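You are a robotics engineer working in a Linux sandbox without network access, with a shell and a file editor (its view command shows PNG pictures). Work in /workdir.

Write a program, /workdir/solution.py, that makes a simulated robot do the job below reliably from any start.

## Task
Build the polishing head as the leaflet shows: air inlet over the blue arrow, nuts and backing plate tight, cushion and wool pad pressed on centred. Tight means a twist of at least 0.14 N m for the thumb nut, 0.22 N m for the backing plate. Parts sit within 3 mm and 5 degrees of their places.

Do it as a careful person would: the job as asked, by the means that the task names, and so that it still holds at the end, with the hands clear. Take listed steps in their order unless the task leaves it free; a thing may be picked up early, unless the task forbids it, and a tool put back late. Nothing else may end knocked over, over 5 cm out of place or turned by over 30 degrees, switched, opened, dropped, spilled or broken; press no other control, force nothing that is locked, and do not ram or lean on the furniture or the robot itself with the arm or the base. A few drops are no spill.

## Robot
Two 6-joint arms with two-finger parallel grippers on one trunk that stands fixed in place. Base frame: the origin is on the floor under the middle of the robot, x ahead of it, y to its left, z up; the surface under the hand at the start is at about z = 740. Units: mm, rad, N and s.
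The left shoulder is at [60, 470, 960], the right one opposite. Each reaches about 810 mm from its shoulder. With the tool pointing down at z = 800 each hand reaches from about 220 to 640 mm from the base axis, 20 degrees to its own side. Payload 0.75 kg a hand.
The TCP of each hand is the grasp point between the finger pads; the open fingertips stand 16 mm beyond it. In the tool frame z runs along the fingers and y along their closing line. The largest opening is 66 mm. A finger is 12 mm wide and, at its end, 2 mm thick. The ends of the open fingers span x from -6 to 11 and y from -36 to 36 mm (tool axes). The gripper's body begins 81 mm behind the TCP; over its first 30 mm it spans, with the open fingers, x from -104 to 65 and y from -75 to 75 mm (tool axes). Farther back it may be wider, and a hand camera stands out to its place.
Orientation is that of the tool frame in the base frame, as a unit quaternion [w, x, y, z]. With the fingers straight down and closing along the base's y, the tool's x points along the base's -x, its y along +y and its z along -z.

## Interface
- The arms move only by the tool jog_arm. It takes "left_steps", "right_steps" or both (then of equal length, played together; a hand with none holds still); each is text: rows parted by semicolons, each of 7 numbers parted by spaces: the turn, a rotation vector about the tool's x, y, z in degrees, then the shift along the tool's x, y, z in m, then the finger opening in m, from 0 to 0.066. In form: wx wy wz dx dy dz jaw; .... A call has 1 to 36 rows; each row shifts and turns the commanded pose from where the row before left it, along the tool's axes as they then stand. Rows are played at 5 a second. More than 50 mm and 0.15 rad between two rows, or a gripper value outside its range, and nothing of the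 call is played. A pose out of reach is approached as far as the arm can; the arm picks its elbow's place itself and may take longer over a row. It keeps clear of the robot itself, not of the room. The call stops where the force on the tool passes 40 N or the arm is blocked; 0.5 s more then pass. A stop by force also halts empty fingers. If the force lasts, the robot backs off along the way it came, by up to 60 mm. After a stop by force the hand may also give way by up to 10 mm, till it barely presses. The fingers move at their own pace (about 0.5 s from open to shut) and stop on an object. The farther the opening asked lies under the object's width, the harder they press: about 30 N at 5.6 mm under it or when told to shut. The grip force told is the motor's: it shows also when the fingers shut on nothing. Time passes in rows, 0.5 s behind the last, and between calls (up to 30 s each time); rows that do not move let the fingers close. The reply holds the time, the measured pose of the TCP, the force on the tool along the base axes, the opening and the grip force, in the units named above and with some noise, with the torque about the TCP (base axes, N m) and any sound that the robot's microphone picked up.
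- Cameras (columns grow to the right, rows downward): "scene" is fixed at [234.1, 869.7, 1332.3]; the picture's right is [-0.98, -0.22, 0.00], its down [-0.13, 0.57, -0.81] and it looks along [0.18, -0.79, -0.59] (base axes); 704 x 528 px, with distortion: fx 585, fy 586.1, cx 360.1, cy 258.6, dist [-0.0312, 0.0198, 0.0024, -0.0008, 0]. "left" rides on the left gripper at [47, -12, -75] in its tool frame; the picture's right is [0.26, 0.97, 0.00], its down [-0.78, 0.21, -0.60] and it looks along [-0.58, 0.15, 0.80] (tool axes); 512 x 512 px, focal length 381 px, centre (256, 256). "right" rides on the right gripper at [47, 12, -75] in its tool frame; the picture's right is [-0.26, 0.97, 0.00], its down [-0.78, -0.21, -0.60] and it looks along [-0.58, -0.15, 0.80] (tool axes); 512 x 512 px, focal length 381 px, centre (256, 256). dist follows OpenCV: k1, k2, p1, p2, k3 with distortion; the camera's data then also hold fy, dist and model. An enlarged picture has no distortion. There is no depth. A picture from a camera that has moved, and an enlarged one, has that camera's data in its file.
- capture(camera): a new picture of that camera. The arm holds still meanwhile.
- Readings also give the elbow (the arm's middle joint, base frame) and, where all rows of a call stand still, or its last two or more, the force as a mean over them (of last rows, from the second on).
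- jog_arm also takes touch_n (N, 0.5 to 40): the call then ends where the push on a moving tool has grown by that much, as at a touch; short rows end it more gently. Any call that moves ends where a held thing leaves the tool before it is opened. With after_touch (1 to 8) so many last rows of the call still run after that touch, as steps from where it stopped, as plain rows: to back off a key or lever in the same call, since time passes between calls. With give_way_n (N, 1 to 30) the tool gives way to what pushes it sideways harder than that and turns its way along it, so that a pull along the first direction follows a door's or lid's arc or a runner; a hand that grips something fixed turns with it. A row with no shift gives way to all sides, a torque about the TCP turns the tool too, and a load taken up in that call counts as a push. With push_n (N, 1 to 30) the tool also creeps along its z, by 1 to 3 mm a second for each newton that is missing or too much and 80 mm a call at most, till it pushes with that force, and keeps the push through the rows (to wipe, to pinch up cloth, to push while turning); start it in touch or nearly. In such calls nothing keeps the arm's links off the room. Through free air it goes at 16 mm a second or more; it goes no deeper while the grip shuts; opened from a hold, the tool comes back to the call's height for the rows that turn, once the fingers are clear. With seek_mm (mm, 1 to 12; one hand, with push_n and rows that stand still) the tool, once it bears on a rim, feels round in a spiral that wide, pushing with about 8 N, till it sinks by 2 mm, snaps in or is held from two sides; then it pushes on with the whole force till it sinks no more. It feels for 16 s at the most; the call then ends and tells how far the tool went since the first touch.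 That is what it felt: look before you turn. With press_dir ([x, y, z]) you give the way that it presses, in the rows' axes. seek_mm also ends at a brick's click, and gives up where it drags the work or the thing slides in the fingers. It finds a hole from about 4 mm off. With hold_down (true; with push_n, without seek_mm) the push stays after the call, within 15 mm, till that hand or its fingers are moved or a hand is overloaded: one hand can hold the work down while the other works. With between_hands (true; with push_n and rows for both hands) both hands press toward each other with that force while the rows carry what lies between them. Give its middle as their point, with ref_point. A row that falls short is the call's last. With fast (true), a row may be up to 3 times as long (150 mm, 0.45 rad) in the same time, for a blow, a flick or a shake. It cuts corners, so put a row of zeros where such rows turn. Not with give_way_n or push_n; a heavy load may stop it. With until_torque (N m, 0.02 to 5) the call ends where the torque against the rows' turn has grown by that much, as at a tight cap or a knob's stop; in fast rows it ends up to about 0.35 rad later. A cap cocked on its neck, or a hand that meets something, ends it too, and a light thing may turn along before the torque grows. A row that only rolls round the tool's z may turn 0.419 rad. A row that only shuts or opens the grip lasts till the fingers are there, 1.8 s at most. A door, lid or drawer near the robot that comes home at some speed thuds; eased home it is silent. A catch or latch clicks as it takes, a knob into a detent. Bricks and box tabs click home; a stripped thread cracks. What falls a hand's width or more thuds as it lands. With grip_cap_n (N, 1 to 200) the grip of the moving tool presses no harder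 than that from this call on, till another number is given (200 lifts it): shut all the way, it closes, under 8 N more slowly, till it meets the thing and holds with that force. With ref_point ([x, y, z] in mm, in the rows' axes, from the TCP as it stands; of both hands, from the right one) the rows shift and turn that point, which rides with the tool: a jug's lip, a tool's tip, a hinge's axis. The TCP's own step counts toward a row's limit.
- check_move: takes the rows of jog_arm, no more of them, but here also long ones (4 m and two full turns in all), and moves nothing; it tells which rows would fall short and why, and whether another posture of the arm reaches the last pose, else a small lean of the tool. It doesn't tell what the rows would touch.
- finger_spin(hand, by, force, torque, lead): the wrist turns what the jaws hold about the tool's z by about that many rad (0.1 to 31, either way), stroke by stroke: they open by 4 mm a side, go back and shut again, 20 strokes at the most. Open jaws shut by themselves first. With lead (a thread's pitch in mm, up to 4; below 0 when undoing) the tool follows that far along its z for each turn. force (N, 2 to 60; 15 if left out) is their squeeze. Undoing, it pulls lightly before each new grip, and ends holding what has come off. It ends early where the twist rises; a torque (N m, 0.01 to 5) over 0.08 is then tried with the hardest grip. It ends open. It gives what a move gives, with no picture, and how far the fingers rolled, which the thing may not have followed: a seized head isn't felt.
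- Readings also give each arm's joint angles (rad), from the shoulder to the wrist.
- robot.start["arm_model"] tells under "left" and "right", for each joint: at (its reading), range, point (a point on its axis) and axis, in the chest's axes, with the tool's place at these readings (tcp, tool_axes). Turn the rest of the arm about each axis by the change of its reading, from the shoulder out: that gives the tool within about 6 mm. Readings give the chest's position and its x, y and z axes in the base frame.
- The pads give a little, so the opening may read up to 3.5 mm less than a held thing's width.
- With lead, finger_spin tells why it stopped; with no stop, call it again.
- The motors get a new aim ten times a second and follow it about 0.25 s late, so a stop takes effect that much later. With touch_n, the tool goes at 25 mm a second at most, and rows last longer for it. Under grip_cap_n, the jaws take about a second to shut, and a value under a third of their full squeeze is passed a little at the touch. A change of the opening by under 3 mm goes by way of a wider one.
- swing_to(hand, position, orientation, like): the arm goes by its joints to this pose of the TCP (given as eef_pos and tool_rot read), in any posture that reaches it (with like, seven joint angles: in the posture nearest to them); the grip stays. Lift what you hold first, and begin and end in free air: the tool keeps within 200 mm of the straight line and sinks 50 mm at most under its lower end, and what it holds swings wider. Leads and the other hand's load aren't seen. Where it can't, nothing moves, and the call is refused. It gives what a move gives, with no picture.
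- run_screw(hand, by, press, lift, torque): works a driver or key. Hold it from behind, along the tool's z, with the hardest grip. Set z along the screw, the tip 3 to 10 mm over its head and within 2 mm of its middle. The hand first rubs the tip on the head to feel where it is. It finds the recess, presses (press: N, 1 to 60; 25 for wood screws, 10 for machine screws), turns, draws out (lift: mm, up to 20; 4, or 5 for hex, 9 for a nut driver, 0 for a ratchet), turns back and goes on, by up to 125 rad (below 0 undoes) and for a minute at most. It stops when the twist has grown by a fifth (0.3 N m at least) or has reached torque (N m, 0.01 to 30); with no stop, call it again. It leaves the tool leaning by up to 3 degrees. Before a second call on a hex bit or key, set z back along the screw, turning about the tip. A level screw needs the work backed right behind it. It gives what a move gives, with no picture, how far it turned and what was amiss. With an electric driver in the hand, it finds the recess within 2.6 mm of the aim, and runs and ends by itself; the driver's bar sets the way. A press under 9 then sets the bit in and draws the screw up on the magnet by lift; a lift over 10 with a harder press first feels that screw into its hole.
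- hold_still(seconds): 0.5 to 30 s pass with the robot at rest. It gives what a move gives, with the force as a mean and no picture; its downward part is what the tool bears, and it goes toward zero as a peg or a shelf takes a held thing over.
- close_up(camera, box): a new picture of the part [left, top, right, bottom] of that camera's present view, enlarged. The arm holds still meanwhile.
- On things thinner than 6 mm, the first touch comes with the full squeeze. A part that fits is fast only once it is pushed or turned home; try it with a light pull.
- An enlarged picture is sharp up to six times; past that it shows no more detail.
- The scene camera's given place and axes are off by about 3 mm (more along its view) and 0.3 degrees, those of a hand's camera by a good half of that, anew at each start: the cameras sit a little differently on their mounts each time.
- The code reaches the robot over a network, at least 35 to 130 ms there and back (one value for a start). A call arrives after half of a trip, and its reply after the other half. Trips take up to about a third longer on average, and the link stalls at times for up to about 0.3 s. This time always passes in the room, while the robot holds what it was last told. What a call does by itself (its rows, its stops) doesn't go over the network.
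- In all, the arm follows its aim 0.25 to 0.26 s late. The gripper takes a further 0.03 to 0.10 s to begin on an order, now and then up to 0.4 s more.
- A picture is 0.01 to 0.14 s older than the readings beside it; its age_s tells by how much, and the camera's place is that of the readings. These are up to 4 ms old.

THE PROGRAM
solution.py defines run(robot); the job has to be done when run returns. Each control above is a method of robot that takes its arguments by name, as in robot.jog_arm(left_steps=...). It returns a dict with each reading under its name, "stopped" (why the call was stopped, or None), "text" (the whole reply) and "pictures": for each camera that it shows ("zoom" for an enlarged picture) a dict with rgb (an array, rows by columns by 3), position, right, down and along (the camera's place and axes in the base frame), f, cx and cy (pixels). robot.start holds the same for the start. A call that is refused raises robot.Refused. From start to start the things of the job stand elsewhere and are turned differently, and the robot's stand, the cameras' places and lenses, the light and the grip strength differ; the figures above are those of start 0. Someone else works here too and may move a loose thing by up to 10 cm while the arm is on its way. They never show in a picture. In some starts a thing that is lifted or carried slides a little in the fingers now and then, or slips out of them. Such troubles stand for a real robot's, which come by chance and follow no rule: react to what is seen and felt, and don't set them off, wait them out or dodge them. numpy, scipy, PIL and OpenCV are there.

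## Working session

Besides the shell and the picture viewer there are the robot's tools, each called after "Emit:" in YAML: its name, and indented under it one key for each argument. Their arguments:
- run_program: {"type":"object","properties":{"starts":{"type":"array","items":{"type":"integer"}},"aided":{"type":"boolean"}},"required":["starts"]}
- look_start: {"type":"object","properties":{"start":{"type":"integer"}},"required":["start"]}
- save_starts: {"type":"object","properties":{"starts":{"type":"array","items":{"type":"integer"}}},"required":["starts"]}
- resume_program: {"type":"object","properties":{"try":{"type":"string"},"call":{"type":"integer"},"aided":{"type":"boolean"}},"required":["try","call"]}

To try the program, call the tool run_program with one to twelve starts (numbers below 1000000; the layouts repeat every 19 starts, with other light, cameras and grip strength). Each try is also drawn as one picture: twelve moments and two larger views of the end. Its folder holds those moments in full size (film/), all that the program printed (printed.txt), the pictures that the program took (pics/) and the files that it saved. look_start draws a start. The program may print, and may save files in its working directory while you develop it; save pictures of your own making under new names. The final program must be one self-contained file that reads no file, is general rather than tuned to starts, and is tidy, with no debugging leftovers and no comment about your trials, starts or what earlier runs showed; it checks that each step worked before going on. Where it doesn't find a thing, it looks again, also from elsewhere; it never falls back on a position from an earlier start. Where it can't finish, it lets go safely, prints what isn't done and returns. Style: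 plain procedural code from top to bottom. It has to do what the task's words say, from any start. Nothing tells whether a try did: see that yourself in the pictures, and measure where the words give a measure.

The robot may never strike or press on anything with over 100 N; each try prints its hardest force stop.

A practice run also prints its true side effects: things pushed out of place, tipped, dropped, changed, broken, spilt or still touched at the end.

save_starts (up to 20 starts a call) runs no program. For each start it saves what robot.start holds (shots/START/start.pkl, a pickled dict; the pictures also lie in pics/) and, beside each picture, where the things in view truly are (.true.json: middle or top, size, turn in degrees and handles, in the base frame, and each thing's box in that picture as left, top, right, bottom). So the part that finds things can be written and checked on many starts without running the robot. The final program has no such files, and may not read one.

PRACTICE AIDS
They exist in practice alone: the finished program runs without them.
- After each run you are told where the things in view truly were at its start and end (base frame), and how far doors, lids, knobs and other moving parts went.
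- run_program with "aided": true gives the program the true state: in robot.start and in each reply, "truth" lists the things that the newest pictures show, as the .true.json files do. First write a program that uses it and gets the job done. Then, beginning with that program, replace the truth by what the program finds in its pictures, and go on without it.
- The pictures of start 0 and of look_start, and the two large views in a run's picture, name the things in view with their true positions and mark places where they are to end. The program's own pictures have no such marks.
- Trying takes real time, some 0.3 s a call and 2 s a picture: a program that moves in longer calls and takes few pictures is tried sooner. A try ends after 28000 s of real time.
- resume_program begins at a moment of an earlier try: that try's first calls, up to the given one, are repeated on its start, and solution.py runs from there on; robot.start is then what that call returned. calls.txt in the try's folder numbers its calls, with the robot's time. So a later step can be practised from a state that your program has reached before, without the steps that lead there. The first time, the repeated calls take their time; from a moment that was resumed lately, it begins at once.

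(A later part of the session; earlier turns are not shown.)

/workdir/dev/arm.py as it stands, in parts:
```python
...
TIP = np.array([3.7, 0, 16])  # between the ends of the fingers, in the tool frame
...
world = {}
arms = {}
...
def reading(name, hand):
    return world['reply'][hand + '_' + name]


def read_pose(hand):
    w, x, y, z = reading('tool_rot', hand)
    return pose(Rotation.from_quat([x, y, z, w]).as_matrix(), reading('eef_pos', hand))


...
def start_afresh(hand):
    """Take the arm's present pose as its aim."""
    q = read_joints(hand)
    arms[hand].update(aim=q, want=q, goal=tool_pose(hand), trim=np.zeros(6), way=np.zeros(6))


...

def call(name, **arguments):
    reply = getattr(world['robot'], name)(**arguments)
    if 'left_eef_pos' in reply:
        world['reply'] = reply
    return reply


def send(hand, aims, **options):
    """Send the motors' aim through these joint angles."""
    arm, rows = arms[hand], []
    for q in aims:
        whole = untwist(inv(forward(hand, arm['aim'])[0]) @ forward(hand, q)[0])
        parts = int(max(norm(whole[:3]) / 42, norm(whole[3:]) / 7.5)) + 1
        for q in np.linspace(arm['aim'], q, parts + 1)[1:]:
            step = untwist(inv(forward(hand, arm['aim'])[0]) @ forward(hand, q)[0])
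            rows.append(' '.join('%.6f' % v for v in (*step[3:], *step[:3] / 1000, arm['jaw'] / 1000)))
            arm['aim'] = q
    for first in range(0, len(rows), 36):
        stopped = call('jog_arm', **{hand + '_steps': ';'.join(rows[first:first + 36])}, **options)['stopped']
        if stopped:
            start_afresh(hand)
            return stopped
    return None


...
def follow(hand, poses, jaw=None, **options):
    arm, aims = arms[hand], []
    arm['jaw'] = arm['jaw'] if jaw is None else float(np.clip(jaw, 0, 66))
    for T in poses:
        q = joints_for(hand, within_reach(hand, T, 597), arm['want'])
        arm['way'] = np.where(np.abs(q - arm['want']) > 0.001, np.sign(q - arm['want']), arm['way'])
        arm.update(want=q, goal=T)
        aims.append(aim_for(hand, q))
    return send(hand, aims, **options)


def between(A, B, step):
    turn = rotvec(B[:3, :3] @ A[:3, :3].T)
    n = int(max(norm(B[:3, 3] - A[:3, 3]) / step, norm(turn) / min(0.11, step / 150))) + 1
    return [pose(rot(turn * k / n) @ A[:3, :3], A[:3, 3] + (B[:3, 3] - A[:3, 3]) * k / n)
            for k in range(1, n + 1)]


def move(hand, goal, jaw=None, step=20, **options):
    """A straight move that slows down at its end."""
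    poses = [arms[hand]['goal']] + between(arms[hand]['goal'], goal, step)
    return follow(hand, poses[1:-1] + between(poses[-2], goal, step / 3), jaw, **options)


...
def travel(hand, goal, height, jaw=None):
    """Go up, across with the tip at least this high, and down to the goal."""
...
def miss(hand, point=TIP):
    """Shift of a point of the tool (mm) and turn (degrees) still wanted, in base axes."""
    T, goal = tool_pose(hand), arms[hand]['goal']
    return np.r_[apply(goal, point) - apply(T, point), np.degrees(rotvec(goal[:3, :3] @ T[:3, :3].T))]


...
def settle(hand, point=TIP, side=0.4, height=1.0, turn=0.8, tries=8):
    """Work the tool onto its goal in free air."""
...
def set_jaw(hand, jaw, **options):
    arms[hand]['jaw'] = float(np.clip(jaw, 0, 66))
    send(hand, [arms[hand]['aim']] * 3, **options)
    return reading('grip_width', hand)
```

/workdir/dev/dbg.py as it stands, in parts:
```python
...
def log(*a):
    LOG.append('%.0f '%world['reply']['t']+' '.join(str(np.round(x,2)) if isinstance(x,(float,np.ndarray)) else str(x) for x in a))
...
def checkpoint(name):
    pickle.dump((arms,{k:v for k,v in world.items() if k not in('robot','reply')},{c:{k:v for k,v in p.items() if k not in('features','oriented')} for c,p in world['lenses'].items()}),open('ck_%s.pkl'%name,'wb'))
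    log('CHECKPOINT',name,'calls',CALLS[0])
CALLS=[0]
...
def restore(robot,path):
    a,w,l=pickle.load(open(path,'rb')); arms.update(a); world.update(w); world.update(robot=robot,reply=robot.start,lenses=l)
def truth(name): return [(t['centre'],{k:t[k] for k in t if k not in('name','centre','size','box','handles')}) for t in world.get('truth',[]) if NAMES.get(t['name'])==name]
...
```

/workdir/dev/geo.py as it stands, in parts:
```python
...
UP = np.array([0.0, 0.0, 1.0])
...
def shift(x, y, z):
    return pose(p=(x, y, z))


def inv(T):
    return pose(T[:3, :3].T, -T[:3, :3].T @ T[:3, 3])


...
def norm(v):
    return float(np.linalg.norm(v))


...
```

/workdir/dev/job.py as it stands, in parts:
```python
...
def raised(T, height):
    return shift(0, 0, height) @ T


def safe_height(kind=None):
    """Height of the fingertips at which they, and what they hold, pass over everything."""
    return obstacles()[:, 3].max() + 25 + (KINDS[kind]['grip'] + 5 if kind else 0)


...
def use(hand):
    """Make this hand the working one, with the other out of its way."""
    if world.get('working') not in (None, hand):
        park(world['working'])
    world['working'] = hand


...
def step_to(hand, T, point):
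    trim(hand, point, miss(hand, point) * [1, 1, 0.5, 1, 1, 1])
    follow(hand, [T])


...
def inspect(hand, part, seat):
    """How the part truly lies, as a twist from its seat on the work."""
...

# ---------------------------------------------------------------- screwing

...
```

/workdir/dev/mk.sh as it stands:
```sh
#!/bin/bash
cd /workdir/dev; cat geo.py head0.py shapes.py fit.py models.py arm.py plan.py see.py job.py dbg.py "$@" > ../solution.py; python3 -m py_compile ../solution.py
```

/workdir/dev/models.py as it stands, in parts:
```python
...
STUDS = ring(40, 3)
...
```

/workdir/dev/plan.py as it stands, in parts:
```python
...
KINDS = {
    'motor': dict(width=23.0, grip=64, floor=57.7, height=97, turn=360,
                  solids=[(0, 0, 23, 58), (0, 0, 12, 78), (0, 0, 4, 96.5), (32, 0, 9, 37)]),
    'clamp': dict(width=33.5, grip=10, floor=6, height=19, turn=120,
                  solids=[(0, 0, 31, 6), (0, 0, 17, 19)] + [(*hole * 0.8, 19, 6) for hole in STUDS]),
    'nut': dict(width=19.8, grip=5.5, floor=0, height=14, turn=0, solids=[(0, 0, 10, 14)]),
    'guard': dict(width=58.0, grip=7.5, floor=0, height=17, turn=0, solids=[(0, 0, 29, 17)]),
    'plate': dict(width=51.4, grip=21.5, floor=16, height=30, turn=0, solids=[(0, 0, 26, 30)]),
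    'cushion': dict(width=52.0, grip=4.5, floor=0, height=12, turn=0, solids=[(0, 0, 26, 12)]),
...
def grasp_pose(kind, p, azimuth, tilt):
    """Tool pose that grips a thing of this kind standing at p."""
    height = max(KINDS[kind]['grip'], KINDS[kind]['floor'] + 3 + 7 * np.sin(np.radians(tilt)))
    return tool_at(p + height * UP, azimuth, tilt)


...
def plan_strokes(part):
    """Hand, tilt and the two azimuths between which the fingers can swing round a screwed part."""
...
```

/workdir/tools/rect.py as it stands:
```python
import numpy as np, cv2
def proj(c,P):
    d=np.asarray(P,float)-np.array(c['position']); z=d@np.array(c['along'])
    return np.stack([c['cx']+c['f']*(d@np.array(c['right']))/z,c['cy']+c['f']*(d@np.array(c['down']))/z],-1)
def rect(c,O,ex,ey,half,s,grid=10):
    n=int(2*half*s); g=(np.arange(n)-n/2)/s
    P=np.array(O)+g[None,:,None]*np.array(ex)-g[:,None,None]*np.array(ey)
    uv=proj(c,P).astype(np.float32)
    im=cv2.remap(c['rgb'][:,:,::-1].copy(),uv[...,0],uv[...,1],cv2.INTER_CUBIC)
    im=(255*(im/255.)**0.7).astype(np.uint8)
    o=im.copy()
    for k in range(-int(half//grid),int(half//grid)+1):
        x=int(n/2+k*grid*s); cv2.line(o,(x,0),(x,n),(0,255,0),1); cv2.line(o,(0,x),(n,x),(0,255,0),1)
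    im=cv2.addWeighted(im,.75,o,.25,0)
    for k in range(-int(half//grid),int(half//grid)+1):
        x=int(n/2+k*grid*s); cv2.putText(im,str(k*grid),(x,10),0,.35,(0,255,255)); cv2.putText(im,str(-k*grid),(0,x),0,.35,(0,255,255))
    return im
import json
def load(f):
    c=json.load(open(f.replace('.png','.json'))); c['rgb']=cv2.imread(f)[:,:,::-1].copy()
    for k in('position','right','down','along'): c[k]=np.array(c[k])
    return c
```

```bash
cd /workdir/dev; cat dbg.py e_common.py e10.py off.py vis.py
```

```text
# ---- dev only
NAMES={'air motor':'motor','clamp flange':'clamp','thumb nut':'nut','splash guard':'guard','backing plate':'plate','foam cushion':'cushion','small wool pad':'pad'}
FITS=[0]; LOG=[]; SAVE=[True]
def truth_pose(t):
    p=np.array([*t['centre'][:2],740.]); a=0
    if t['name']=='air motor': a=t['yaw']-90; p-=rot_z(a)@[8.5,0,0]
    if t['name']=='clamp flange': a=t['yaw']+90; p-=rot_z(a)@[10,0,0]
    return pose(rot_z(a),p)
def note_fit(pic,group,fit,prior,blockers):
    FITS[0]+=1; T=fit['pose']; d=untwist(inv(prior)@T)
    LOG.append('  fit %d %.2f n%d %s'%(FITS[0],fit['score'],fit['count'],d))
    if SAVE[0]:
        im=(255*(pic['rgb'][:,:,::-1]/255.)**.7).astype(np.uint8).copy()
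        P,D=edge_samples(group,T); ok=in_view(pic,group,T,P,blockers)
        for p in pixels(pic,apply(T,P[ok])): cv2.circle(im,(int(p[0]*16),int(p[1]*16)),14,(0,255,0),-1,cv2.LINE_AA,4)
        cv2.putText(im,'%d %.2f n%d'%(FITS[0],fit['score'],fit['count']),(4,500),0,.6,(0,255,255),2)
        cv2.imwrite('fit%03d.jpg'%FITS[0],im)
def log(*a):
    LOG.append('%.0f '%world['reply']['t']+' '.join(str(np.round(x,2)) if isinstance(x,(float,np.ndarray)) else str(x) for x in a))
def dump():
    open('log.txt','w').write('\n'.join(LOG)+'\n')
def checkpoint(name):
    pickle.dump((arms,{k:v for k,v in world.items() if k not in('robot','reply')},{c:{k:v for k,v in p.items() if k not in('features','oriented')} for c,p in world['lenses'].items()}),open('ck_%s.pkl'%name,'wb'))
    log('CHECKPOINT',name,'calls',CALLS[0])
CALLS=[0]
_call=call
def call(name,**a):
    r=_call(name,**a); CALLS[0]+=1
    if r.get('stopped'): log('STOPPED',name,r['stopped'])
    for line in r['text'].split('\n'):
        if 'sound' in line.lower() or 'heard' in line.lower(): log('SOUND',line)
    if 'truth' in r: world['truth']=r['truth']
    return r
def restore(robot,path):
    a,w,l=pickle.load(open(path,'rb')); arms.update(a); world.update(w); world.update(robot=robot,reply=robot.start,lenses=l)
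def truth(name): return [(t['centre'],{k:t[k] for k in t if k not in('name','centre','size','box','handles')}) for t in world.get('truth',[]) if NAMES.get(t['name'])==name]
def snap(name,p,half=90):
    lens=world['lenses']['scene']; C=inv(picture_pose(lens))
    z=enlarged('scene',apply(C,[np.array(p)+[x,y,z] for x in(-half,half) for y in(-half,half) for z in(0,half)]))
    cv2.imwrite('snap_%s.jpg'%name,(255*(z['rgb'][:,:,::-1]/255.)**.7).astype(np.uint8))
def aided_survey(robot):
    TR=robot.start['truth']; F=[t for t in TR if t['name']=='mounting flange'][0]['centre']
    world.update(flange=shift(F[0],F[1],740),table=740.)
    world['parts']=[dict(kind=NAMES[t['name']],pose=truth_pose(t),seated=False) for t in TR if t['name'] in NAMES]
def extra(r): return {k:v for k,v in r.items() if not k.startswith(('left_','right_','chest','text','pictures','truth'))}
def carry(part,seat,entry,push=6):
    while True:
        leg=plan_leg(part,world['flange']@seat); log(leg); h=leg['hand']; k=part['kind']; use(h)
        held=pick(part,leg); S=world['flange']@seat; yaw=heading(part['pose'][:3,0])+leg['turn']
        if leg['spot'] is None: break
        S=pose(rot_z(yaw),leg['spot']); travel(h,raised(S@inv(held),12),safe_height(k))
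        log('down',set_down(h,held,S@inv(held),-20,4)); part['pose']=S; set_jaw(h,opening(k))
    if KINDS[k]['turn']: S=S@pose(rot_z(KINDS[k]['turn']*round((yaw-heading(S[:3,0]))/KINDS[k]['turn'])))
    else: S=pose(rot_z(yaw),S[:3,3])
    seat=inv(world['flange'])@S
    travel(h,raised(S@inv(held),entry+15),safe_height(k))
    held,goal=line_up(h,part,held,seat)
    move(h,raised(goal,entry+12),step=10)
    log('down',set_down(h,held,goal,entry,push)); e,seen=inspect(h,part,seat)
    move(h,raised(arms[h]['goal'],-miss(h)[2]),step=10)
    set_jaw(h,KINDS[k]['width']+8); move(h,raised(arms[h]['goal'],KINDS[k]['height']-KINDS[k]['grip']+12),step=8)
    e,seen=inspect(h,part,seat); part.update(pose=S,seated=True); return e
def run(robot):
    try: main(robot)
    finally: dump()
def run_down(part,seat,gap):
    h,tilt,lo,hi=plan_strokes(part); use(h); k=part['kind']; jaw=KINDS[k]['width']+7; mid=(lo+hi)/2
    travel(h,raised(grasp_pose(k,part['pose'][:3,3],hi,tilt),20),safe_height(),jaw)
    for _ in range(5):
        e,seen=inspect(h,part,inv(world['flange'])@part['pose']); part['pose']=raised(part['pose'],e[2]); p=seen[:3,3].copy()
        left=360*(part['pose'][2,3]-(world['flange']@seat)[2,3]-gap); log('left',left)
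        if left<60: break
        left=left if left<900 else left-450
        for T in between(arms[h]['goal'],grasp_pose(k,p,hi,tilt),6): step_to(h,T,TIP)
        while left>1:
            settle(h,side=1.2,height=1.2,turn=2,tries=3); e0=miss(h); w=set_jaw(h,0); d=min(left,hi-lo)
            swing(h,k,p,tilt,hi,hi-d,d/360); p[2]-=d/360; left-=d; part['pose']=raised(part['pose'],-d/360)
            e1=miss(h); F=reading('force',h); tq=twist_felt(h); y1=[t[1]['yaw'] for t in truth('nut') if norm(np.array(t[0][:2])-p[:2])<9]
            set_jaw(h,jaw); swing(h,k,p,tilt,hi-d,hi); 
            log('stroke',e0[:3],w,e1[:3],F,tq,'back',miss(h)[:3],y1,[(t[1]['yaw'],t[1]['foot_top_z'][0]) for t in truth('nut') if norm(np.array(t[0][:2])-p[:2])<9])
    move(h,raised(arms[h]['goal'],20),step=8)
def main(robot):
    restore(robot,'/workdir/runs/009_start4/ck_clamp.pkl'); CALLS[0]=144; world['working']='left'
    global TILTS
    world['parts'][0]['pose']=world['flange']@pose(rot_z(180),[0,0,11]); world['parts'][1]['pose']=world['flange']@shift(0,0,68.7)
    nuts=[p for p in world['parts'] if p['kind']=='nut']
    for part,s in zip(nuts,STUDS):
        log('E',carry(part,shift(*s,80.7),6.3))
    checkpoint('nuts')
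    for part,s,t in zip(nuts,STUDS,(24,0,12)):
        TILTS=np.array([t]); run_down(part,shift(*s,74.7),0.2)
    checkpoint('down')
import sys,json,pickle,glob,time
for f in('geo','head0','shapes','fit','models','arm','plan'): exec(open('/workdir/dev/%s.py'%f).read())
_v=open('/workdir/dev/vis.py').read(); exec(_v[_v.index('def overlay'):])
NAMES={'air motor':'motor','clamp flange':'clamp','thumb nut':'nut','splash guard':'guard','backing plate':'plate','foam cushion':'cushion','small wool pad':'pad'}
def truth_pose(t):
    p=np.array([*t['centre'][:2],740.]); a=0
    if t['name']=='air motor': a=t['yaw']-90; p-=rot_z(a)@[8.5,0,0]
    if t['name']=='clamp flange': a=t['yaw']+90; p-=rot_z(a)@[10,0,0]
    return pose(rot_z(a),p)
def truth_of(s):
    names={}
    for f in glob.glob(f'/workdir/shots/{s}/pics/*.true.json'):
        j=json.load(open(f))
        for t in j if isinstance(j,list) else j.get('things',[]): names[(t['name'],tuple(t['centre'])[:2])]=t
    return list(names.values())
class Fake:
    def __init__(s,n): s.start=pickle.load(open(f'/workdir/shots/{n}/start.pkl','rb'))
import sys,json,pickle,glob
from scipy.spatial import ConvexHull
for f in('geo','shapes','fit','models0','kin0','models1'): exec(open('/workdir/dev/%s.py'%f).read())
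sys.path.insert(0,'/workdir/tools')
from mont import mont
from rect import load
np.set_printoptions(precision=2,suppress=True,linewidth=200)
def cam_pose(c):
    U,_,V=np.linalg.svd(np.c_[c['right'],c['down'],c['along']]); return pose(U@V,c['position'])
def read_pose(h,r):
    q=r[h+'_tool_rot']; return pose(Rotation.from_quat([q[1],q[2],q[3],q[0]]).as_matrix(),r[h+'_eef_pos'])
def mount(h):
    s=-1 if h=='left' else 1
    z=unit([-47,-s*12.,65]); x=unit([-s*12,47.,0]); return pose(np.c_[x,np.cross(z,x),z],[47,s*12,-75])
def overlay(pic,group,T,blockers=(),k=2,crop=True,im=None):
    if im is None: im=cv2.resize((255*(pic['rgb'][:,:,::-1]/255.)**.7).astype(np.uint8),None,fx=k,fy=k,interpolation=cv2.INTER_CUBIC)
    P,D=edge_samples(group,T); ok=in_view(pic,group,T,P,blockers)
    u=(pixels(pic,apply(T,P[ok]))+.5)*k-.5
    for p in u: cv2.circle(im,(int(p[0]*16),int(p[1]*16)),14,(0,255,0),-1,cv2.LINE_AA,4)
    if crop and len(u):
        c=(u.min(0)+u.max(0))/2; h=(u.max(0)-u.min(0)).max()/2+15*k
        im=cv2.getRectSubPix(im,(int(2*h),int(2*h)),tuple(c))
    return im
def plot(xs,ys,title='',w=300,h=240,line=False):
    im=np.full((h,w,3),255,np.uint8); xs=[np.array(x,float) for x in xs]; ys=[np.array(y,float) for y in ys]
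    X=np.concatenate(xs);Y=np.concatenate(ys); x0,x1,y0,y1=X.min(),X.max()+1e-9,Y.min(),Y.max()+1e-9
    f=lambda x,y:(int(35+(x-x0)/(x1-x0)*(w-45)),int(h-20-(y-y0)/(y1-y0)*(h-40)))
    if x0<0<x1: cv2.line(im,f(0,y0),f(0,y1),(200,200,200))
    if y0<0<y1: cv2.line(im,f(x0,0),f(x1,0),(200,200,200))
    for x,y,c in zip(xs,ys,[(200,0,0),(0,140,0),(0,0,220),(0,0,0),(200,0,200),(0,160,220)]):
        for i,(a,b) in enumerate(zip(x,y)):
            cv2.circle(im,f(a,b),2,c,-1)
            if line and i: cv2.line(im,f(a,b),f(x[i-1],y[i-1]),c)
    for t,p in((title,(50,12)),('%.4g'%y1,(0,24)),('%.4g'%y0,(0,h-20)),('%.4g'%x0,(30,h-5)),('%.4g'%x1,(w-45,h-5))): cv2.putText(im,t,p,0,.38,(0,0,0))
    return im
def grid(ims,cols,out):
    ims=list(ims)
    while len(ims)%cols: ims.append(ims[0]*0)
    cv2.imwrite(out,np.vstack([np.hstack(ims[i:i+cols]) for i in range(0,len(ims),cols)]))
def adjust(maker,d,free,views,reaches=(3,3,2,2,1.5,1.5),sig=None):
    """views: list of [pic,T,blockers(,prior,sigma)]; fits the dims in free and the poses."""
    d=dict(d); d0=dict(d)
    for reach in reaches:
        G=[(maker(d),np.eye(4))]; Gs=[[(maker({**d,k:d[k]+.01}),np.eye(4))] for k in free]
        H=np.eye(len(free))*.3; g=-.3*np.array([d[k]-d0[k] for k in free]); keep=[]
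        for v in views:
            pic,T,bl=v[:3]; P,D=edge_samples(G,T); ok=in_view(pic,G,T,P,bl); P,D=P[ok],D[ok]
            z=max(1,pic['f']/norm(T[:3,3])/4)
            u,n=image_normals(pic,T,P,D); off,w=match_edges(pic,u,n,reach*z)
            w=w/(1+(off/(reach*z/3))**2)/z**2
            A=np.stack([((pixels(pic,apply(T@twist(e),P))-u)*n).sum(1)/.01 for e in np.eye(6)*.01],1)
            B=np.stack([((pixels(pic,apply(T,edge_samples(g2,T)[0][ok]))-u)*n).sum(1)/.01 for g2 in Gs],1)
            AA=A.T@(w[:,None]*A)+np.eye(6)*1e-3; a=A.T@(w*off)
            if len(v)>3: AA+=np.diag(1/np.array(v[4],float)**2); a-=untwist(inv(v[3])@T)/np.array(v[4],float)**2
            AB=A.T@(w[:,None]*B); Ai=np.linalg.inv(AA)
            H+=B.T@(w[:,None]*B)-AB.T@Ai@AB; g+=B.T@(w*off)-AB.T@Ai@a; keep.append((Ai,a,AB))
        x=np.linalg.solve(H,g)
        for k,e in zip(free,x): d[k]+=e
        for v,(Ai,a,AB) in zip(views,keep): v[1]=v[1]@twist(Ai@(a-AB@x))
    print({k:round(float(d[k]),2) for k in free}); return d
```

View /workdir/start0/pics/000_scene.png

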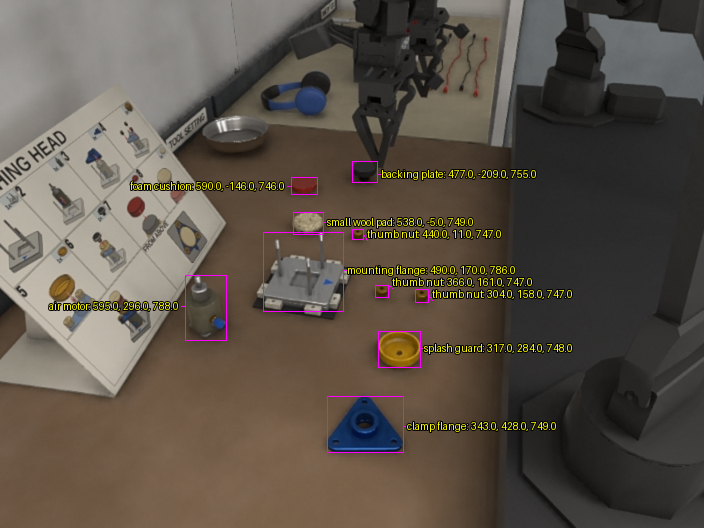

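```bash
cd /workdir; ls runs; ls runs/013_start4 | head -20; grep -v '   low' runs/013_start4/log.txt | cut -c1-220 | sed -n 1,75p
```

```text
002_start0
003_start0
004_start0
004_start1
004_start4
005_start0
005_start7
006_start15
006_start2
007_start5
008_start0
008_start5
009_start4
010_start4
011_start4
012_start4
013_start4
014_start4
015_start4
calls.txt
ck_down.pkl
ck_nuts.pkl
film
film.png
fit001.jpg
fit002.jpg
fit003.jpg
fit004.jpg
fit005.jpg
fit006.jpg
fit007.jpg
fit008.jpg
fit009.jpg
fit010.jpg
fit011.jpg
fit012.jpg
fit013.jpg
fit014.jpg
fit015.jpg
158 {'hand': 'left', 'tilt': np.int64(6), 'azimuth': np.int64(330), 'turn': np.int64(10), 'spot': None, 'cost': np.float64(3.120949666086861)}
  fit 1 0.86 n101 [ 0.8   0.15 -0.14 -0.02 -0.04  0.  ]
164 hover [ 0.97  1.78 -1.55 -0.03  0.31  0.37]
169 grasp [-0.98 -0.06  0.77  0.16  0.14  0.37]
170 width 18.4 33.1 [-0.89 -0.48  1.17  0.05  0.17  0.4 ]
  fit 2 0.90 n69 [ 0.93  0.54 -0.02  0.11 -0.24 -0.  ]
173 lifted 18.4 [ 0.93  0.54 -0.02  0.11 -0.24 -0.  ]
  fit 3 0.92 n69 [-0.02  0.05 -0.03  0.19  0.14 -0.  ]
  fit 4 0.66 n260 [ 0.26 -0.28  0.01  0.35  0.48  0.11]
178 lineup [-0.19  0.81 21.63 -0.16 -0.43 -0.07]
188 down -0.95
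  fit 5 0.63 n229 [ 0.2  -0.32 -0.42  0.19  0.56  0.12]
  fit 6 0.93 n67 [-0.39  0.47 -0.3  -0.14 -0.5  -0.  ]
189 inspect 0.93 [-0.39  0.47 -0.3  -0.14 -0.5  -0.  ] [([530.0, 170.0, 828.0], {'yaw': -163.0, 'tilt': 0, 'foot_top_z': [821.0, 835.0]}), ([567.0, 81.0, 747.0], {'yaw': -134.0, 'tilt': 0, 'foot_top_z': [740.0, 754.0]}),
  fit 7 0.69 n239 [-0.03 -0.55 -0.61  0.29  0.67  0.08]
  fit 8 0.85 n100 [-0.7   0.72 -0.03 -0.32 -0.27 -0.  ]
195 inspect 0.85 [-0.7   0.72 -0.03 -0.32 -0.27 -0.  ] [([530.0, 170.0, 828.0], {'yaw': -163.0, 'tilt': 0, 'foot_top_z': [821.0, 835.0]}), ([567.0, 81.0, 747.0], {'yaw': -134.0, 'tilt': 0, 'foot_top_z': [740.0, 754.0]}),
195 E [-0.7   0.72 -0.03 -0.32 -0.27 -0.  ]
195 {'hand': 'left', 'tilt': np.int64(18), 'azimuth': np.int64(320), 'turn': np.int64(10), 'spot': None, 'cost': np.float64(25.665419432683727)}
  fit 9 0.84 n100 [ 0.    0.24 -1.18  0.03 -0.    0.03]
202 hover [ 2.95  2.09  0.95 -0.4  -0.3   0.63]
210 grasp [ 0.43 -0.9   2.6  -0.03 -0.37 -0.29]
211 width 18.8 33.0 [ 0.02 -1.23  2.1  -0.15 -0.32 -0.2 ]
  fit 10 0.92 n73 [ 0.93  0.5  -0.04  0.27  0.1  -0.  ]
214 lifted 18.8 [ 0.93  0.5  -0.04  0.27  0.1  -0.  ]
  fit 11 0.95 n73 [-0.32  0.09  0.22 -0.11  0.3  -0.  ]
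  fit 12 0.56 n439 [ 0.24 -0.01 -0.17  0.26  0.34  0.25]
219 lineup [-1.06  0.68 23.19 -0.72  0.23  0.12]
232 down -0.16
  fit 13 0.58 n441 [ 0.21  0.32 -0.05  0.22  0.59 -0.18]
  fit 14 0.95 n73 [-0.54  0.27 -0.34 -0.29 -0.36  0.  ]
233 inspect 0.95 [-0.54  0.27 -0.34 -0.29 -0.36  0.  ] [([531.0, 170.0, 828.0], {'yaw': -163.0, 'tilt': 0, 'foot_top_z': [821.0, 835.0]}), ([471.0, 205.0, 828.0], {'yaw': -124.0, 'tilt': 0, 'foot_top_z': [821.0, 835.0]})
  fit 15 0.58 n482 [ 0.05  0.26 -0.4   0.25  0.56 -0.05]
  fit 16 0.91 n101 [-0.61  0.39 -0.3  -0.32 -0.4  -0.  ]
238 inspect 0.91 [-0.61  0.39 -0.3  -0.32 -0.4  -0.  ] [([531.0, 170.0, 828.0], {'yaw': -163.0, 'tilt': 0, 'foot_top_z': [821.0, 835.0]}), ([471.0, 205.0, 828.0], {'yaw': -124.0, 'tilt': 0, 'foot_top_z': [821.0, 835.0]})
238 E [-0.61  0.39 -0.3  -0.32 -0.4  -0.  ]
238 {'hand': 'left', 'tilt': np.int64(12), 'azimuth': np.int64(310), 'turn': np.int64(310), 'spot': None, 'cost': np.float64(3.907173450018087)}
  fit 17 0.82 n100 [ 0.17  1.07 -1.27  0.02  0.    0.04]
246 hover [ 2.62  1.37  0.91 -0.19  0.04  0.72]
253 grasp [-0.57  0.48 -0.9  -0.28 -0.08 -0.04]
254 width 18.8 33.1 [-0.91  0.82 -1.72 -0.18  0.12 -0.04]
  fit 18 0.91 n67 [ 0.8  -0.53 -0.13  0.25 -0.33 -0.  ]
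257 lifted 18.8 [ 0.8  -0.53 -0.13  0.25 -0.33 -0.  ]
  fit 19 0.93 n67 [-0.08  0.06  0.01  0.04  0.1  -0.  ]
  fit 20 0.58 n263 [ 0.69  0.78  0.22  0.29  0.48 -0.39]
263 lineup [-0.4   0.41 22.63  0.49 -0.41  0.15]
274 down -1.16
  fit 21 0.61 n214 [ 1.01  0.91  0.11  0.1   0.16 -0.27]
  fit 22 0.95 n68 [-0.04 -0.24 -0.92  0.31  0.21 -0.  ]
276 inspect 0.95 [-0.04 -0.24 -0.92  0.31  0.21 -0.  ] [([530.0, 170.0, 828.0], {'yaw': -164.0, 'tilt': 0, 'foot_top_z': [821.0, 835.0]}), ([471.0, 205.0, 828.0], {'yaw': -125.0, 'tilt': 0, 'foot_top_z': [821.0, 835.0]})
  fit 23 0.61 n223 [ 0.38  0.59 -0.04  0.09  0.36 -0.54]
  fit 24 0.91 n100 [-0.23 -0.08 -0.76  0.46 -0.03 -0.  ]
281 inspect 0.91 [-0.23 -0.08 -0.76  0.46 -0.03 -0.  ] [([530.0, 170.0, 828.0], {'yaw': -164.0, 'tilt': 0, 'foot_top_z': [821.0, 835.0]}), ([471.0, 205.0, 828.0], {'yaw': -125.0, 'tilt': 0, 'foot_top_z': [821.0, 835.0]})
281 E [-0.23 -0.08 -0.76  0.46 -0.03 -0.  ]
281 CHECKPOINT nuts calls 268
281 strokes (np.float64(4.390712255081053), 'left', np.int64(24), np.int64(250), np.int64(410))
  fit 25 0.71 n269 [ 0.42 -0.8  -0.7   0.06  0.34 -0.1 ]
  fit 26 0.92 n101 [-0.54  0.06  0.62 -0.25 -0.3  -0.  ]
289 inspect 0.92 [-0.54  0.06  0.62 -0.25 -0.3  -0.  ] [([530.0, 170.0, 828.0], {'yaw': -164.0, 'tilt': 0, 'foot_top_z': [821.0, 835.0]}), ([471.0, 205.0, 828.0], {'yaw': -125.0, 'tilt': 0, 'foot_top_z': [821.0, 835.0]})
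289 left 2309.75
311 stroke [-0.81  0.25 -0.88] 18.2 [-0.9  -0.62 -0.39] [-7.7, 4.7, 0.3] 0.05 back [ 0.07  1.49 -0.33] [36.0] [(36.0, 820.0)]
332 stroke [-0.05  0.54 -0.19] 18.8 [-1.21 -1.16 -0.24] [-9.0, 4.4, 2.2] 0.03 back [-0.59  0.13 -0.06] [-123.0] [(-124.0, 820.0)]
351 stroke [-0.59  0.13 -0.06] 18.1 [-1.05 -1.12 -0.36] [-6.6, 2.1, -1.2] 0.01 back [ 0.42  1.17 -0.8 ] [74.0] [(74.0, 820.0)]
368 STOPPED jog_arm stopped in row 20 (left hand): the arm was blocked (hand on something outside); the commanded pose is now the measured one
368 stroke [-0.68  0.29 -0.7 ] 18.8 [-0.9  -0.31 -0.82] [-8.1, 2.4, 1.1] 0.04 back [0. 0. 0.] [-85.0] [(-85.0, 822.0)]
389 stroke [0. 0. 0.] 18.3 [-2.02 -4.01  1.97] [-8.2, 5.6, -1.4] 0.09 back [-1.12  1.53 -1.68] [-144.0] [(-145.0, 819.0)]
411 stroke [ 0.18 -1.86  2.44] 18.9 [-0.01 -0.86  1.69] [-5.9, 2.8, 0.1] 0.09 back [-0.29  3.86 -2.93] [57.0] [(57.0, 819.0)]
429 STOPPED jog_arm stopped in row 20 (left hand): the arm was blocked (hand on something outside); the commanded pose is now the measured one
429 stroke [-0.23 -0.26  1.15] 18.2 [-1.12 -1.67  0.92] [-7.4, 3.1, 1.1] 0.04 back [0. 0. 0.] [-106.0] [(-125.0, 824.0)]
432 STOPPED jog_arm stopped in row 6 (left hand): the arm was blocked (hand on something outside); the commanded pose is now the measured one
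440 STOPPED jog_arm stopped in row 30 (left hand): the arm was blocked (hand on something outside); the commanded pose is now the measured one
440 stroke [0. 0. 0.] 17.7 [0. 0. 0.] [1.5, 0.0, 7.7] 0.06 back [0. 0. 0.] [] [(-118.0, 823.0)]
443 STOPPED jog_arm stopped in row 5 (left hand): the arm was blocked (hand on something outside); the commanded pose is now the measured one
452 STOPPED jog_arm stopped in row 29 (left hand): the arm was blocked (hand on something outside); the commanded pose is now the measured one
452 stroke [0. 0. 0.] 17.8 [0. 0. 0.] [-0.2, 0.5, 8.6] 0.02 back [0. 0. 0.] [] [(-111.0, 823.0)]
```

```bash
cd /workdir/dev; python3 - <<'E'
import re
s=open('arm.py').read()
s=s.replace('''def send(hand, aims, **options):
    """Send the motors' aim through these joint angles."""
    arm, rows = arms[hand], []
''','''def send(hand, aims, jaw=None, **options):
    """Send the motors' aim through these joint angles; a new opening of the fingers comes first."""
    arm, rows = arms[hand], []
    if jaw is not None and jaw != arm['jaw']:
        arm['jaw'], aims = jaw, [arm['aim']] + aims
''')
s=s.replace('''        if stopped:
            start_afresh(hand)
            return stopped
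    return None
''','''        if stopped:
            start_afresh(hand)
            raise Trouble('the %s arm was stopped: %s' % (hand, stopped))
''')
s=s.replace('''    arm['jaw'] = arm['jaw'] if jaw is None else float(np.clip(jaw, 0, 66))
''','')
s=s.replace("    return send(hand, aims, **options)\n\n\ndef between","    send(hand, aims, jaw, **options)\n\n\ndef between")
s=s.replace('''    arms[hand]['jaw'] = float(np.clip(jaw, 0, 66))
    send(hand, [arms[hand]['aim']] * 3, **options)''','''    send(hand, [arms[hand]['aim']], jaw, **options)''')
s=s.replace('''def call(name, **arguments):''','''class Trouble(Exception):
    """A step did not work."""


def call(name, **arguments):''')
open('arm.py','w').write(s)
s=open('job.py').read()
s=s[:s.index('# ---------------------------------------------------------------- screwing')]
open('job.py','w').write(s)
E
cat > screw.py <<'E'

# ---------------------------------------------------------------- screwing
# The fingers swing round the part's upright axis, so the tool may lean where
# the arm can't reach it from straight above. A post holds what the swings need.

def swing(post, azimuth, jaw, drop=0.0):
    n = int(abs(azimuth - post['azimuth']) / (7 - post['tilt'] / 10)) + 1
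    follow(post['hand'], [grasp_pose(post['kind'], post['place'] - k * drop * UP,
                                     post['azimuth'] + k * (azimuth - post['azimuth']), post['tilt'])
                          for k in np.linspace(0, 1, n + 1)[1:]], jaw)
    post.update(azimuth=azimuth, place=post['place'] - drop * UP)


def twist_felt(post):
    hand = post['hand']
    return -np.dot(reading('torque', hand), read_pose(hand)[:3, 2]) / np.cos(np.radians(post['tilt']))


def take_post(part):
    """Bring the open fingers round a part on its thread."""
    hand, tilt, end, start = plan_strokes(part)
    kind = part['kind']
    post = dict(hand=hand, kind=kind, tilt=tilt, start=start, end=end, azimuth=start,
                jaw=KINDS[kind]['width'] + 6)
    use(hand)
    travel(hand, raised(grasp_pose(kind, part['pose'][:3, 3], start, tilt), 22), safe_height(), post['jaw'])
    error, seen = inspect(hand, part, inv(world['flange']) @ part['pose'])
    post['place'], post['error'] = seen[:3, 3], error
    for T in between(arms[hand]['goal'], grasp_pose(kind, post['place'], start, tilt), 5):
        step_to(hand, T, TIP)
    return post


def leave_post(post):
    move(post['hand'], raised(arms[post['hand']]['goal'], 22), post['jaw'], step=8)


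def turn(post, degrees):
    """Turn the gripped part on clockwise."""
    swing(post, post['azimuth'] - degrees, 0, degrees / 360 * KINDS[post['kind']]['pitch'])
    if abs(reading('grip_width', post['hand']) + 1.3 - KINDS[post['kind']]['width']) > 2.5:
        raise Trouble('the fingers missed the ' + post['kind'])


def swing_back(post):
    swing(post, post['start'], post['jaw'])
    log('back', miss(post['hand'])[:3])
    settle(post['hand'], side=1.5, height=1.5, turn=2, tries=3)
E
sed -i 's/ job.py dbg.py/ job.py screw.py dbg.py/' mk.sh
sed -i "s/'nut': dict(width=19.8, grip=5.5, floor=0, height=14, turn=0,/'nut': dict(width=19.8, grip=5.5, floor=0, height=14, turn=0, pitch=1.0,/; s/'plate': dict(width=51.4, grip=21.5, floor=16, height=30, turn=0,/'plate': dict(width=51.4, grip=21.5, floor=16, height=30, turn=0, pitch=1.25,/" plan.py
cat > e12.py <<'E'
def nut_truth(p): return [(t[1]['yaw'],t[1]['foot_top_z'][0],t[1]['tilt']) for t in truth('nut') if norm(np.array(t[0][:2])-p[:2])<9]
def run_down(part,degrees):
    post=take_post(part); log('post',post); h=post['hand']
    while degrees>1:
        d=min(degrees,post['start']-post['end']); turn(post,d); degrees-=d
        part['pose']=raised(part['pose'],-d/360)
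        log('stroke',miss(h)[:3],reading('grip_width',h),reading('force',h),twist_felt(post),nut_truth(post['place']))
        swing_back(post)
    leave_post(post); inspect(h,part,inv(world['flange'])@part['pose'])
def main(robot):
    restore(robot,'/workdir/runs/013_start4/ck_nuts.pkl'); CALLS[0]=268; world['working']='left'
    nuts=[p for p in world['parts'] if p['kind']=='nut']
    for part,s in zip(nuts,STUDS):
        part['seat']=world['flange']@shift(*s,74.7)
        run_down(part,5.7*360)
    checkpoint('down')
E
./mk.sh e_common.py e12.py
```

```text
(no output)
```

Emit:
resume_program:
  try: "013_start4"
  call: 268
  aided: true

```text
start 4: the program crashed; ended at 810 s after 141 calls; force stops 0; side effects: ph nut2 is still touched; picture: runs/016_start4/film.png
truly, at the start (base frame, mm): air motor middle [346.0, 194.0, 788.0], turned 13.0 degrees; clamp flange middle [421.0, 434.0, 749.0], turned -58.0 degrees; splash guard middle [611.0, 218.0, 748.0], turned -133.0 degrees; thumb nut middle [381.0, 115.0, 747.0], turned -173.0 degrees; thumb nut middle [567.0, 81.0, 747.0], turned -134.0 degrees; thumb nut middle [431.0, -15.0, 747.0], turned -107.0 degrees; backing plate middle [545.0, 339.0, 755.0], turned -9.0 degrees; foam cushion middle [573.0, 3.0, 746.0], turned 57.0 degrees; small wool pad middle [472.0, -115.0, 749.0], turned 2.0 degrees; mounting flange middle [490.0, 170.0, 786.0], turned -90.0 degrees
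truly, at the end (base frame, mm): air motor middle [482.0, 169.0, 799.0], turned -90.0 degrees; clamp flange middle [501.0, 169.0, 818.0], turned -90.0 degrees; splash guard middle [611.0, 218.0, 748.0], turned -133.0 degrees; thumb nut middle [471.0, 204.0, 822.0], turned -5.0 degrees; thumb nut middle [471.0, 135.0, 822.0], turned -35.0 degrees; backing plate middle [545.0, 339.0, 755.0], turned -9.0 degrees; foam cushion middle [573.0, 3.0, 746.0], turned 57.0 degrees; small wool pad middle [472.0, -115.0, 749.0], turned 2.0 degrees; mounting flange middle [491.0, 169.0, 786.0], turned -90.0 degrees; leaflet middle [774.0, 162.0, 873.0], turned -91.0 degrees; test amplifier middle [555.0, -885.0, 790.0], turned -90.0 degrees
Traceback (most recent call last):
  File "solution.py", line 1095, in run
    try: main(robot)
         ~~~~^^^^^^^
  File "solution.py", line 1111, in main
    run_down(part,5.7*360)
    ~~~~~~~~^^^^^^^^^^^^^^
  File "solution.py", line 1101, in run_down
    d=min(degrees,post['start']-post['end']); turn(post,d); degrees-=d
                                              ~~~~^^^^^^^^
  File "solution.py", line 1024, in turn
    raise Trouble('the fingers missed the ' + post['kind'])
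<run_path>.Trouble: the fingers missed the nut
```

```bash
cd /workdir; cut -c1-200 runs/016_start4/log.txt | sed 's/np\.\(int\|float\)64//g'
```

```text
  fit 1 0.65 n388 [ 0.8  -0.8  -0.66  0.09  0.28 -0.11]
  fit 2 0.87 n100 [-0.39  0.16  0.75 -0.17 -0.52 -0.  ]
289 inspect 0.87 [-0.39  0.16  0.75 -0.17 -0.52 -0.  ] [([530.0, 170.0, 828.0], {'yaw': -164.0, 'tilt': 0, 'foot_top_z': [821.0, 835.0]}), ([471.0, 205.0, 828.0], {'yaw': -125.0, 'tilt': 0, 'foot_top_
294 post {'hand': 'left', 'kind': 'nut', 'tilt': (4), 'start': (412), 'end': (232), 'azimuth': (412), 'jaw': 25.8, 'place': array([530.79, 169.08, 820.6 ]), 'error': ar
301 stroke [-1.5  -1.09 -0.71] 18.1 [-11.8, 8.0, 0.9] 0.05 [(17.0, 820.0, 0)]
308 back [-4.28  0.72 -2.44]
318 stroke [ 0.91 -0.16  0.77] 18.2 [-8.5, 5.9, -0.5] 0.05 [(-163.0, 820.0, 0)]
325 back [-2.08  0.85 -5.82]
333 stroke [-0.2  -0.84  0.27] 17.8 [-8.1, 4.3, -1.2] -0.01 [(17.0, 819.0, 0)]
340 back [-0.97  0.72 -1.51]
350 stroke [ 0.82 -0.8   1.53] 18.2 [-7.4, 5.4, 0.5] 0.0 [(-163.0, 819.0, 0)]
357 back [ 0.04 -0.91 -2.32]
366 stroke [ 0.84 -0.69  2.96] 18.3 [-8.7, 4.7, -2.0] 0.03 [(17.0, 818.0, 0)]
374 back [-0.91 -0.49  0.58]
380 stroke [ 0.28 -0.4   0.29] 18.2 [-8.4, 5.2, -0.7] 0.0 [(-163.0, 818.0, 0)]
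388 back [-0.36 -0.23 -0.2 ]
394 stroke [-0.51 -1.04  0.3 ] 17.9 [-9.7, 6.2, -0.1] -0.0 [(17.0, 817.0, 0)]
402 back [-0.75  0.67 -0.39]
408 stroke [-1.29 -1.72 -0.09] 18.4 [-10.8, 7.9, 0.8] 0.02 [(-162.0, 817.0, 0)]
416 back [-2.1   0.99 -0.4 ]
425 stroke [ 0.43 -0.25  2.12] 18.2 [-8.9, 5.3, -1.6] -0.03 [(17.0, 817.0, 0)]
433 back [-2.68  1.6  -6.14]
440 stroke [ 0.34 -0.06  0.09] 18.2 [-9.0, 5.3, -0.3] 0.03 [(-163.0, 816.0, 0)]
448 back [-1.43  0.27 -1.68]
458 stroke [ 0.59 -1.7   1.2 ] 18.6 [-7.9, 5.2, 0.5] -0.02 [(17.0, 816.0, 0)]
465 back [ 0.18 -0.34 -5.19]
470 stroke [ 1.47 -1.25 -0.21] 18.0 [2.7, -2.3, 2.6] 0.04 [(-55.0, 815.0, 0)]
473 back [ 0.05 -0.58 -1.42]
  fit 3 0.62 n335 [ 0.98 -0.51 -0.72 -0.02  0.   -0.16]
  fit 4 0.87 n100 [-0.4   0.02 -0.12  0.33 -0.16 -0.  ]
476 inspect 0.87 [-0.4   0.02 -0.12  0.33 -0.16 -0.  ] [([530.0, 170.0, 822.0], {'yaw': -55.0, 'tilt': 0, 'foot_top_z': [815.0, 829.0]}), ([470.0, 205.0, 828.0], {'yaw': -126.0, 'tilt': 0, 'foot_top_z
  fit 5 0.55 n392 [ 0.32 -0.41  0.17 -0.08  0.13 -0.03]
  fit 6 0.92 n99 [ 0.16  0.02  0.32  0.45 -0.45 -0.  ]
480 inspect 0.92 [ 0.16  0.02  0.32  0.45 -0.45 -0.  ] [([530.0, 170.0, 822.0], {'yaw': -55.0, 'tilt': 0, 'foot_top_z': [815.0, 829.0]}), ([470.0, 205.0, 828.0], {'yaw': -126.0, 'tilt': 0, 'foot_top_z
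484 post {'hand': 'left', 'kind': 'nut', 'tilt': (0), 'start': (424), 'end': (232), 'azimuth': (424), 'jaw': 25.8, 'place': array([470.67, 204.41, 821.18]), 'error': ar
491 stroke [ 0.01 -0.73 -0.41] 18.5 [2.4, -1.7, 3.4] 0.02 [(45.0, 820.0, 0)]
498 back [0.11 0.04 5.73]
506 stroke [ 0.89 -0.6   0.84] 18.6 [4.8, -3.3, -0.1] 0.01 [(-147.0, 820.0, 0)]
513 back [0.34 0.05 1.5 ]
520 stroke [ 0.69 -0.47  1.56] 17.9 [2.1, -2.1, -0.3] 0.04 [(19.0, 819.0, 0)]
526 back [-0.84  1.05  2.17]
534 stroke [1.07 0.14 0.55] 18.4 [3.1, -2.6, 1.6] 0.07 [(-168.0, 819.0, 0)]
541 back [-1.57 -0.47  1.22]
549 stroke [ 0.2  -0.68  0.59] 18.7 [4.5, -1.5, 0.0] 0.04 [(2.0, 818.0, 0)]
556 back [0.39 1.11 1.06]
562 stroke [-0.62 -1.48  0.95] 19.0 [4.8, -1.4, 1.0] 0.04 [(169.0, 818.0, 0)]
570 back [-0.68  1.17  1.35]
576 stroke [-0.72 -1.32  1.27] 18.3 [3.8, -1.7, 0.3] -0.0 [(-21.0, 817.0, 0)]
583 back [-0.89  1.38  1.71]
592 stroke [ 0.38 -1.18  0.13] 18.8 [6.5, -3.3, 0.1] -0.01 [(150.0, 817.0, 0)]
599 back [ 0.59  0.43 -0.15]
606 stroke [ 0.16 -1.05 -0.41] 18.5 [1.7, -1.6, 0.3] 0.03 [(-43.0, 816.0, 0)]
613 back [0.49 0.32 0.82]
619 stroke [ 0.52 -1.    0.75] 18.2 [6.1, -3.5, -0.2] 0.02 [(125.0, 816.0, 0)]
626 back [-0.45 -0.07  1.47]
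631 stroke [ 0.79 -0.49  1.47] 18.8 [3.9, -3.1, -0.1] 0.02 [(-5.0, 815.0, 0)]
636 back [-0.87 -0.87  1.8 ]
  fit 7 0.57 n331 [ 0.16 -0.37  0.13 -0.22 -0.44  0.03]
  fit 8 0.90 n100 [-0.02 -0.04  0.36  0.36  0.02 -0.  ]
640 inspect 0.9 [-0.02 -0.04  0.36  0.36  0.02 -0.  ] [([529.0, 171.0, 822.0], {'yaw': -55.0, 'tilt': 0, 'foot_top_z': [815.0, 829.0]}), ([469.0, 205.0, 822.0], {'yaw': -5.0, 'tilt': 0, 'foot_top_z': 
  fit 9 0.58 n442 [ 0.45 -0.35 -0.46 -0.3  -0.34 -0.06]
  fit 10 0.92 n92 [ 0.24 -0.16  0.31  0.41  0.58 -0.  ]
644 inspect 0.92 [ 0.24 -0.16  0.31  0.41  0.58 -0.  ] [([529.0, 171.0, 822.0], {'yaw': -55.0, 'tilt': 0, 'foot_top_z': [815.0, 829.0]}), ([469.0, 205.0, 822.0], {'yaw': -5.0, 'tilt': 0, 'foot_top_z':
649 post {'hand': 'left', 'kind': 'nut', 'tilt': (0), 'start': (420), 'end': (220), 'azimuth': (420), 'jaw': 25.8, 'place': array([469.97, 135.15, 820.61]), 'error': ar
656 stroke [ 0.16 -0.75  2.99] 18.1 [8.5, -5.8, -2.4] 0.02 [(4.0, 820.0, 0)]
663 back [-0.56 -1.01  1.58]
671 stroke [-1.71 -0.69  1.12] 18.7 [8.9, -6.2, -0.4] 0.04 [(164.0, 820.0, 0)]
679 back [0.12 1.01 0.89]
686 stroke [-1.34 -0.34  0.91] 18.1 [7.2, -6.3, -0.7] 0.03 [(-33.0, 819.0, 0)]
693 back [-1.    1.24  1.62]
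701 stroke [ 0.51 -0.12 -0.49] 18.7 [6.6, -5.6, 0.0] 0.02 [(126.0, 819.0, 0)]
709 back [-1.75 -1.47  0.6 ]
716 stroke [-0.47 -0.11 -0.23] 18.0 [5.4, -4.0, 0.3] 0.06 [(-70.0, 818.0, 0)]
724 back [0.1  0.34 0.  ]
731 stroke [-0.31  0.25 -0.76] 18.7 [6.4, -4.9, -0.4] 0.01 [(90.0, 818.0, 0)]
739 back [-1.03 -0.17 -0.14]
746 stroke [ 0.21  0.35 -0.  ] 18.2 [7.8, -6.1, -0.2] 0.04 [(-106.0, 817.0, 0)]
753 back [-1.61  0.32  0.51]
763 stroke [-0.65  0.79 -3.64] 18.5 [5.4, -4.5, 0.0] 0.01 [(53.0, 816.0, 0)]
771 back [-3.11  1.75 -3.99]
780 stroke [-2.64 -0.14 -3.99] 18.5 [0.2, 0.1, 0.5] 0.07 [(-139.0, 816.0, 0)]
787 back [-7.52 -2.94 -3.07]
797 stroke [-1.79  0.29 -3.52] 18.5 [-0.6, 0.0, 1.1] 0.04 [(23.0, 815.0, 0)]
804 back [-10.37  -1.34  -8.4 ]
```

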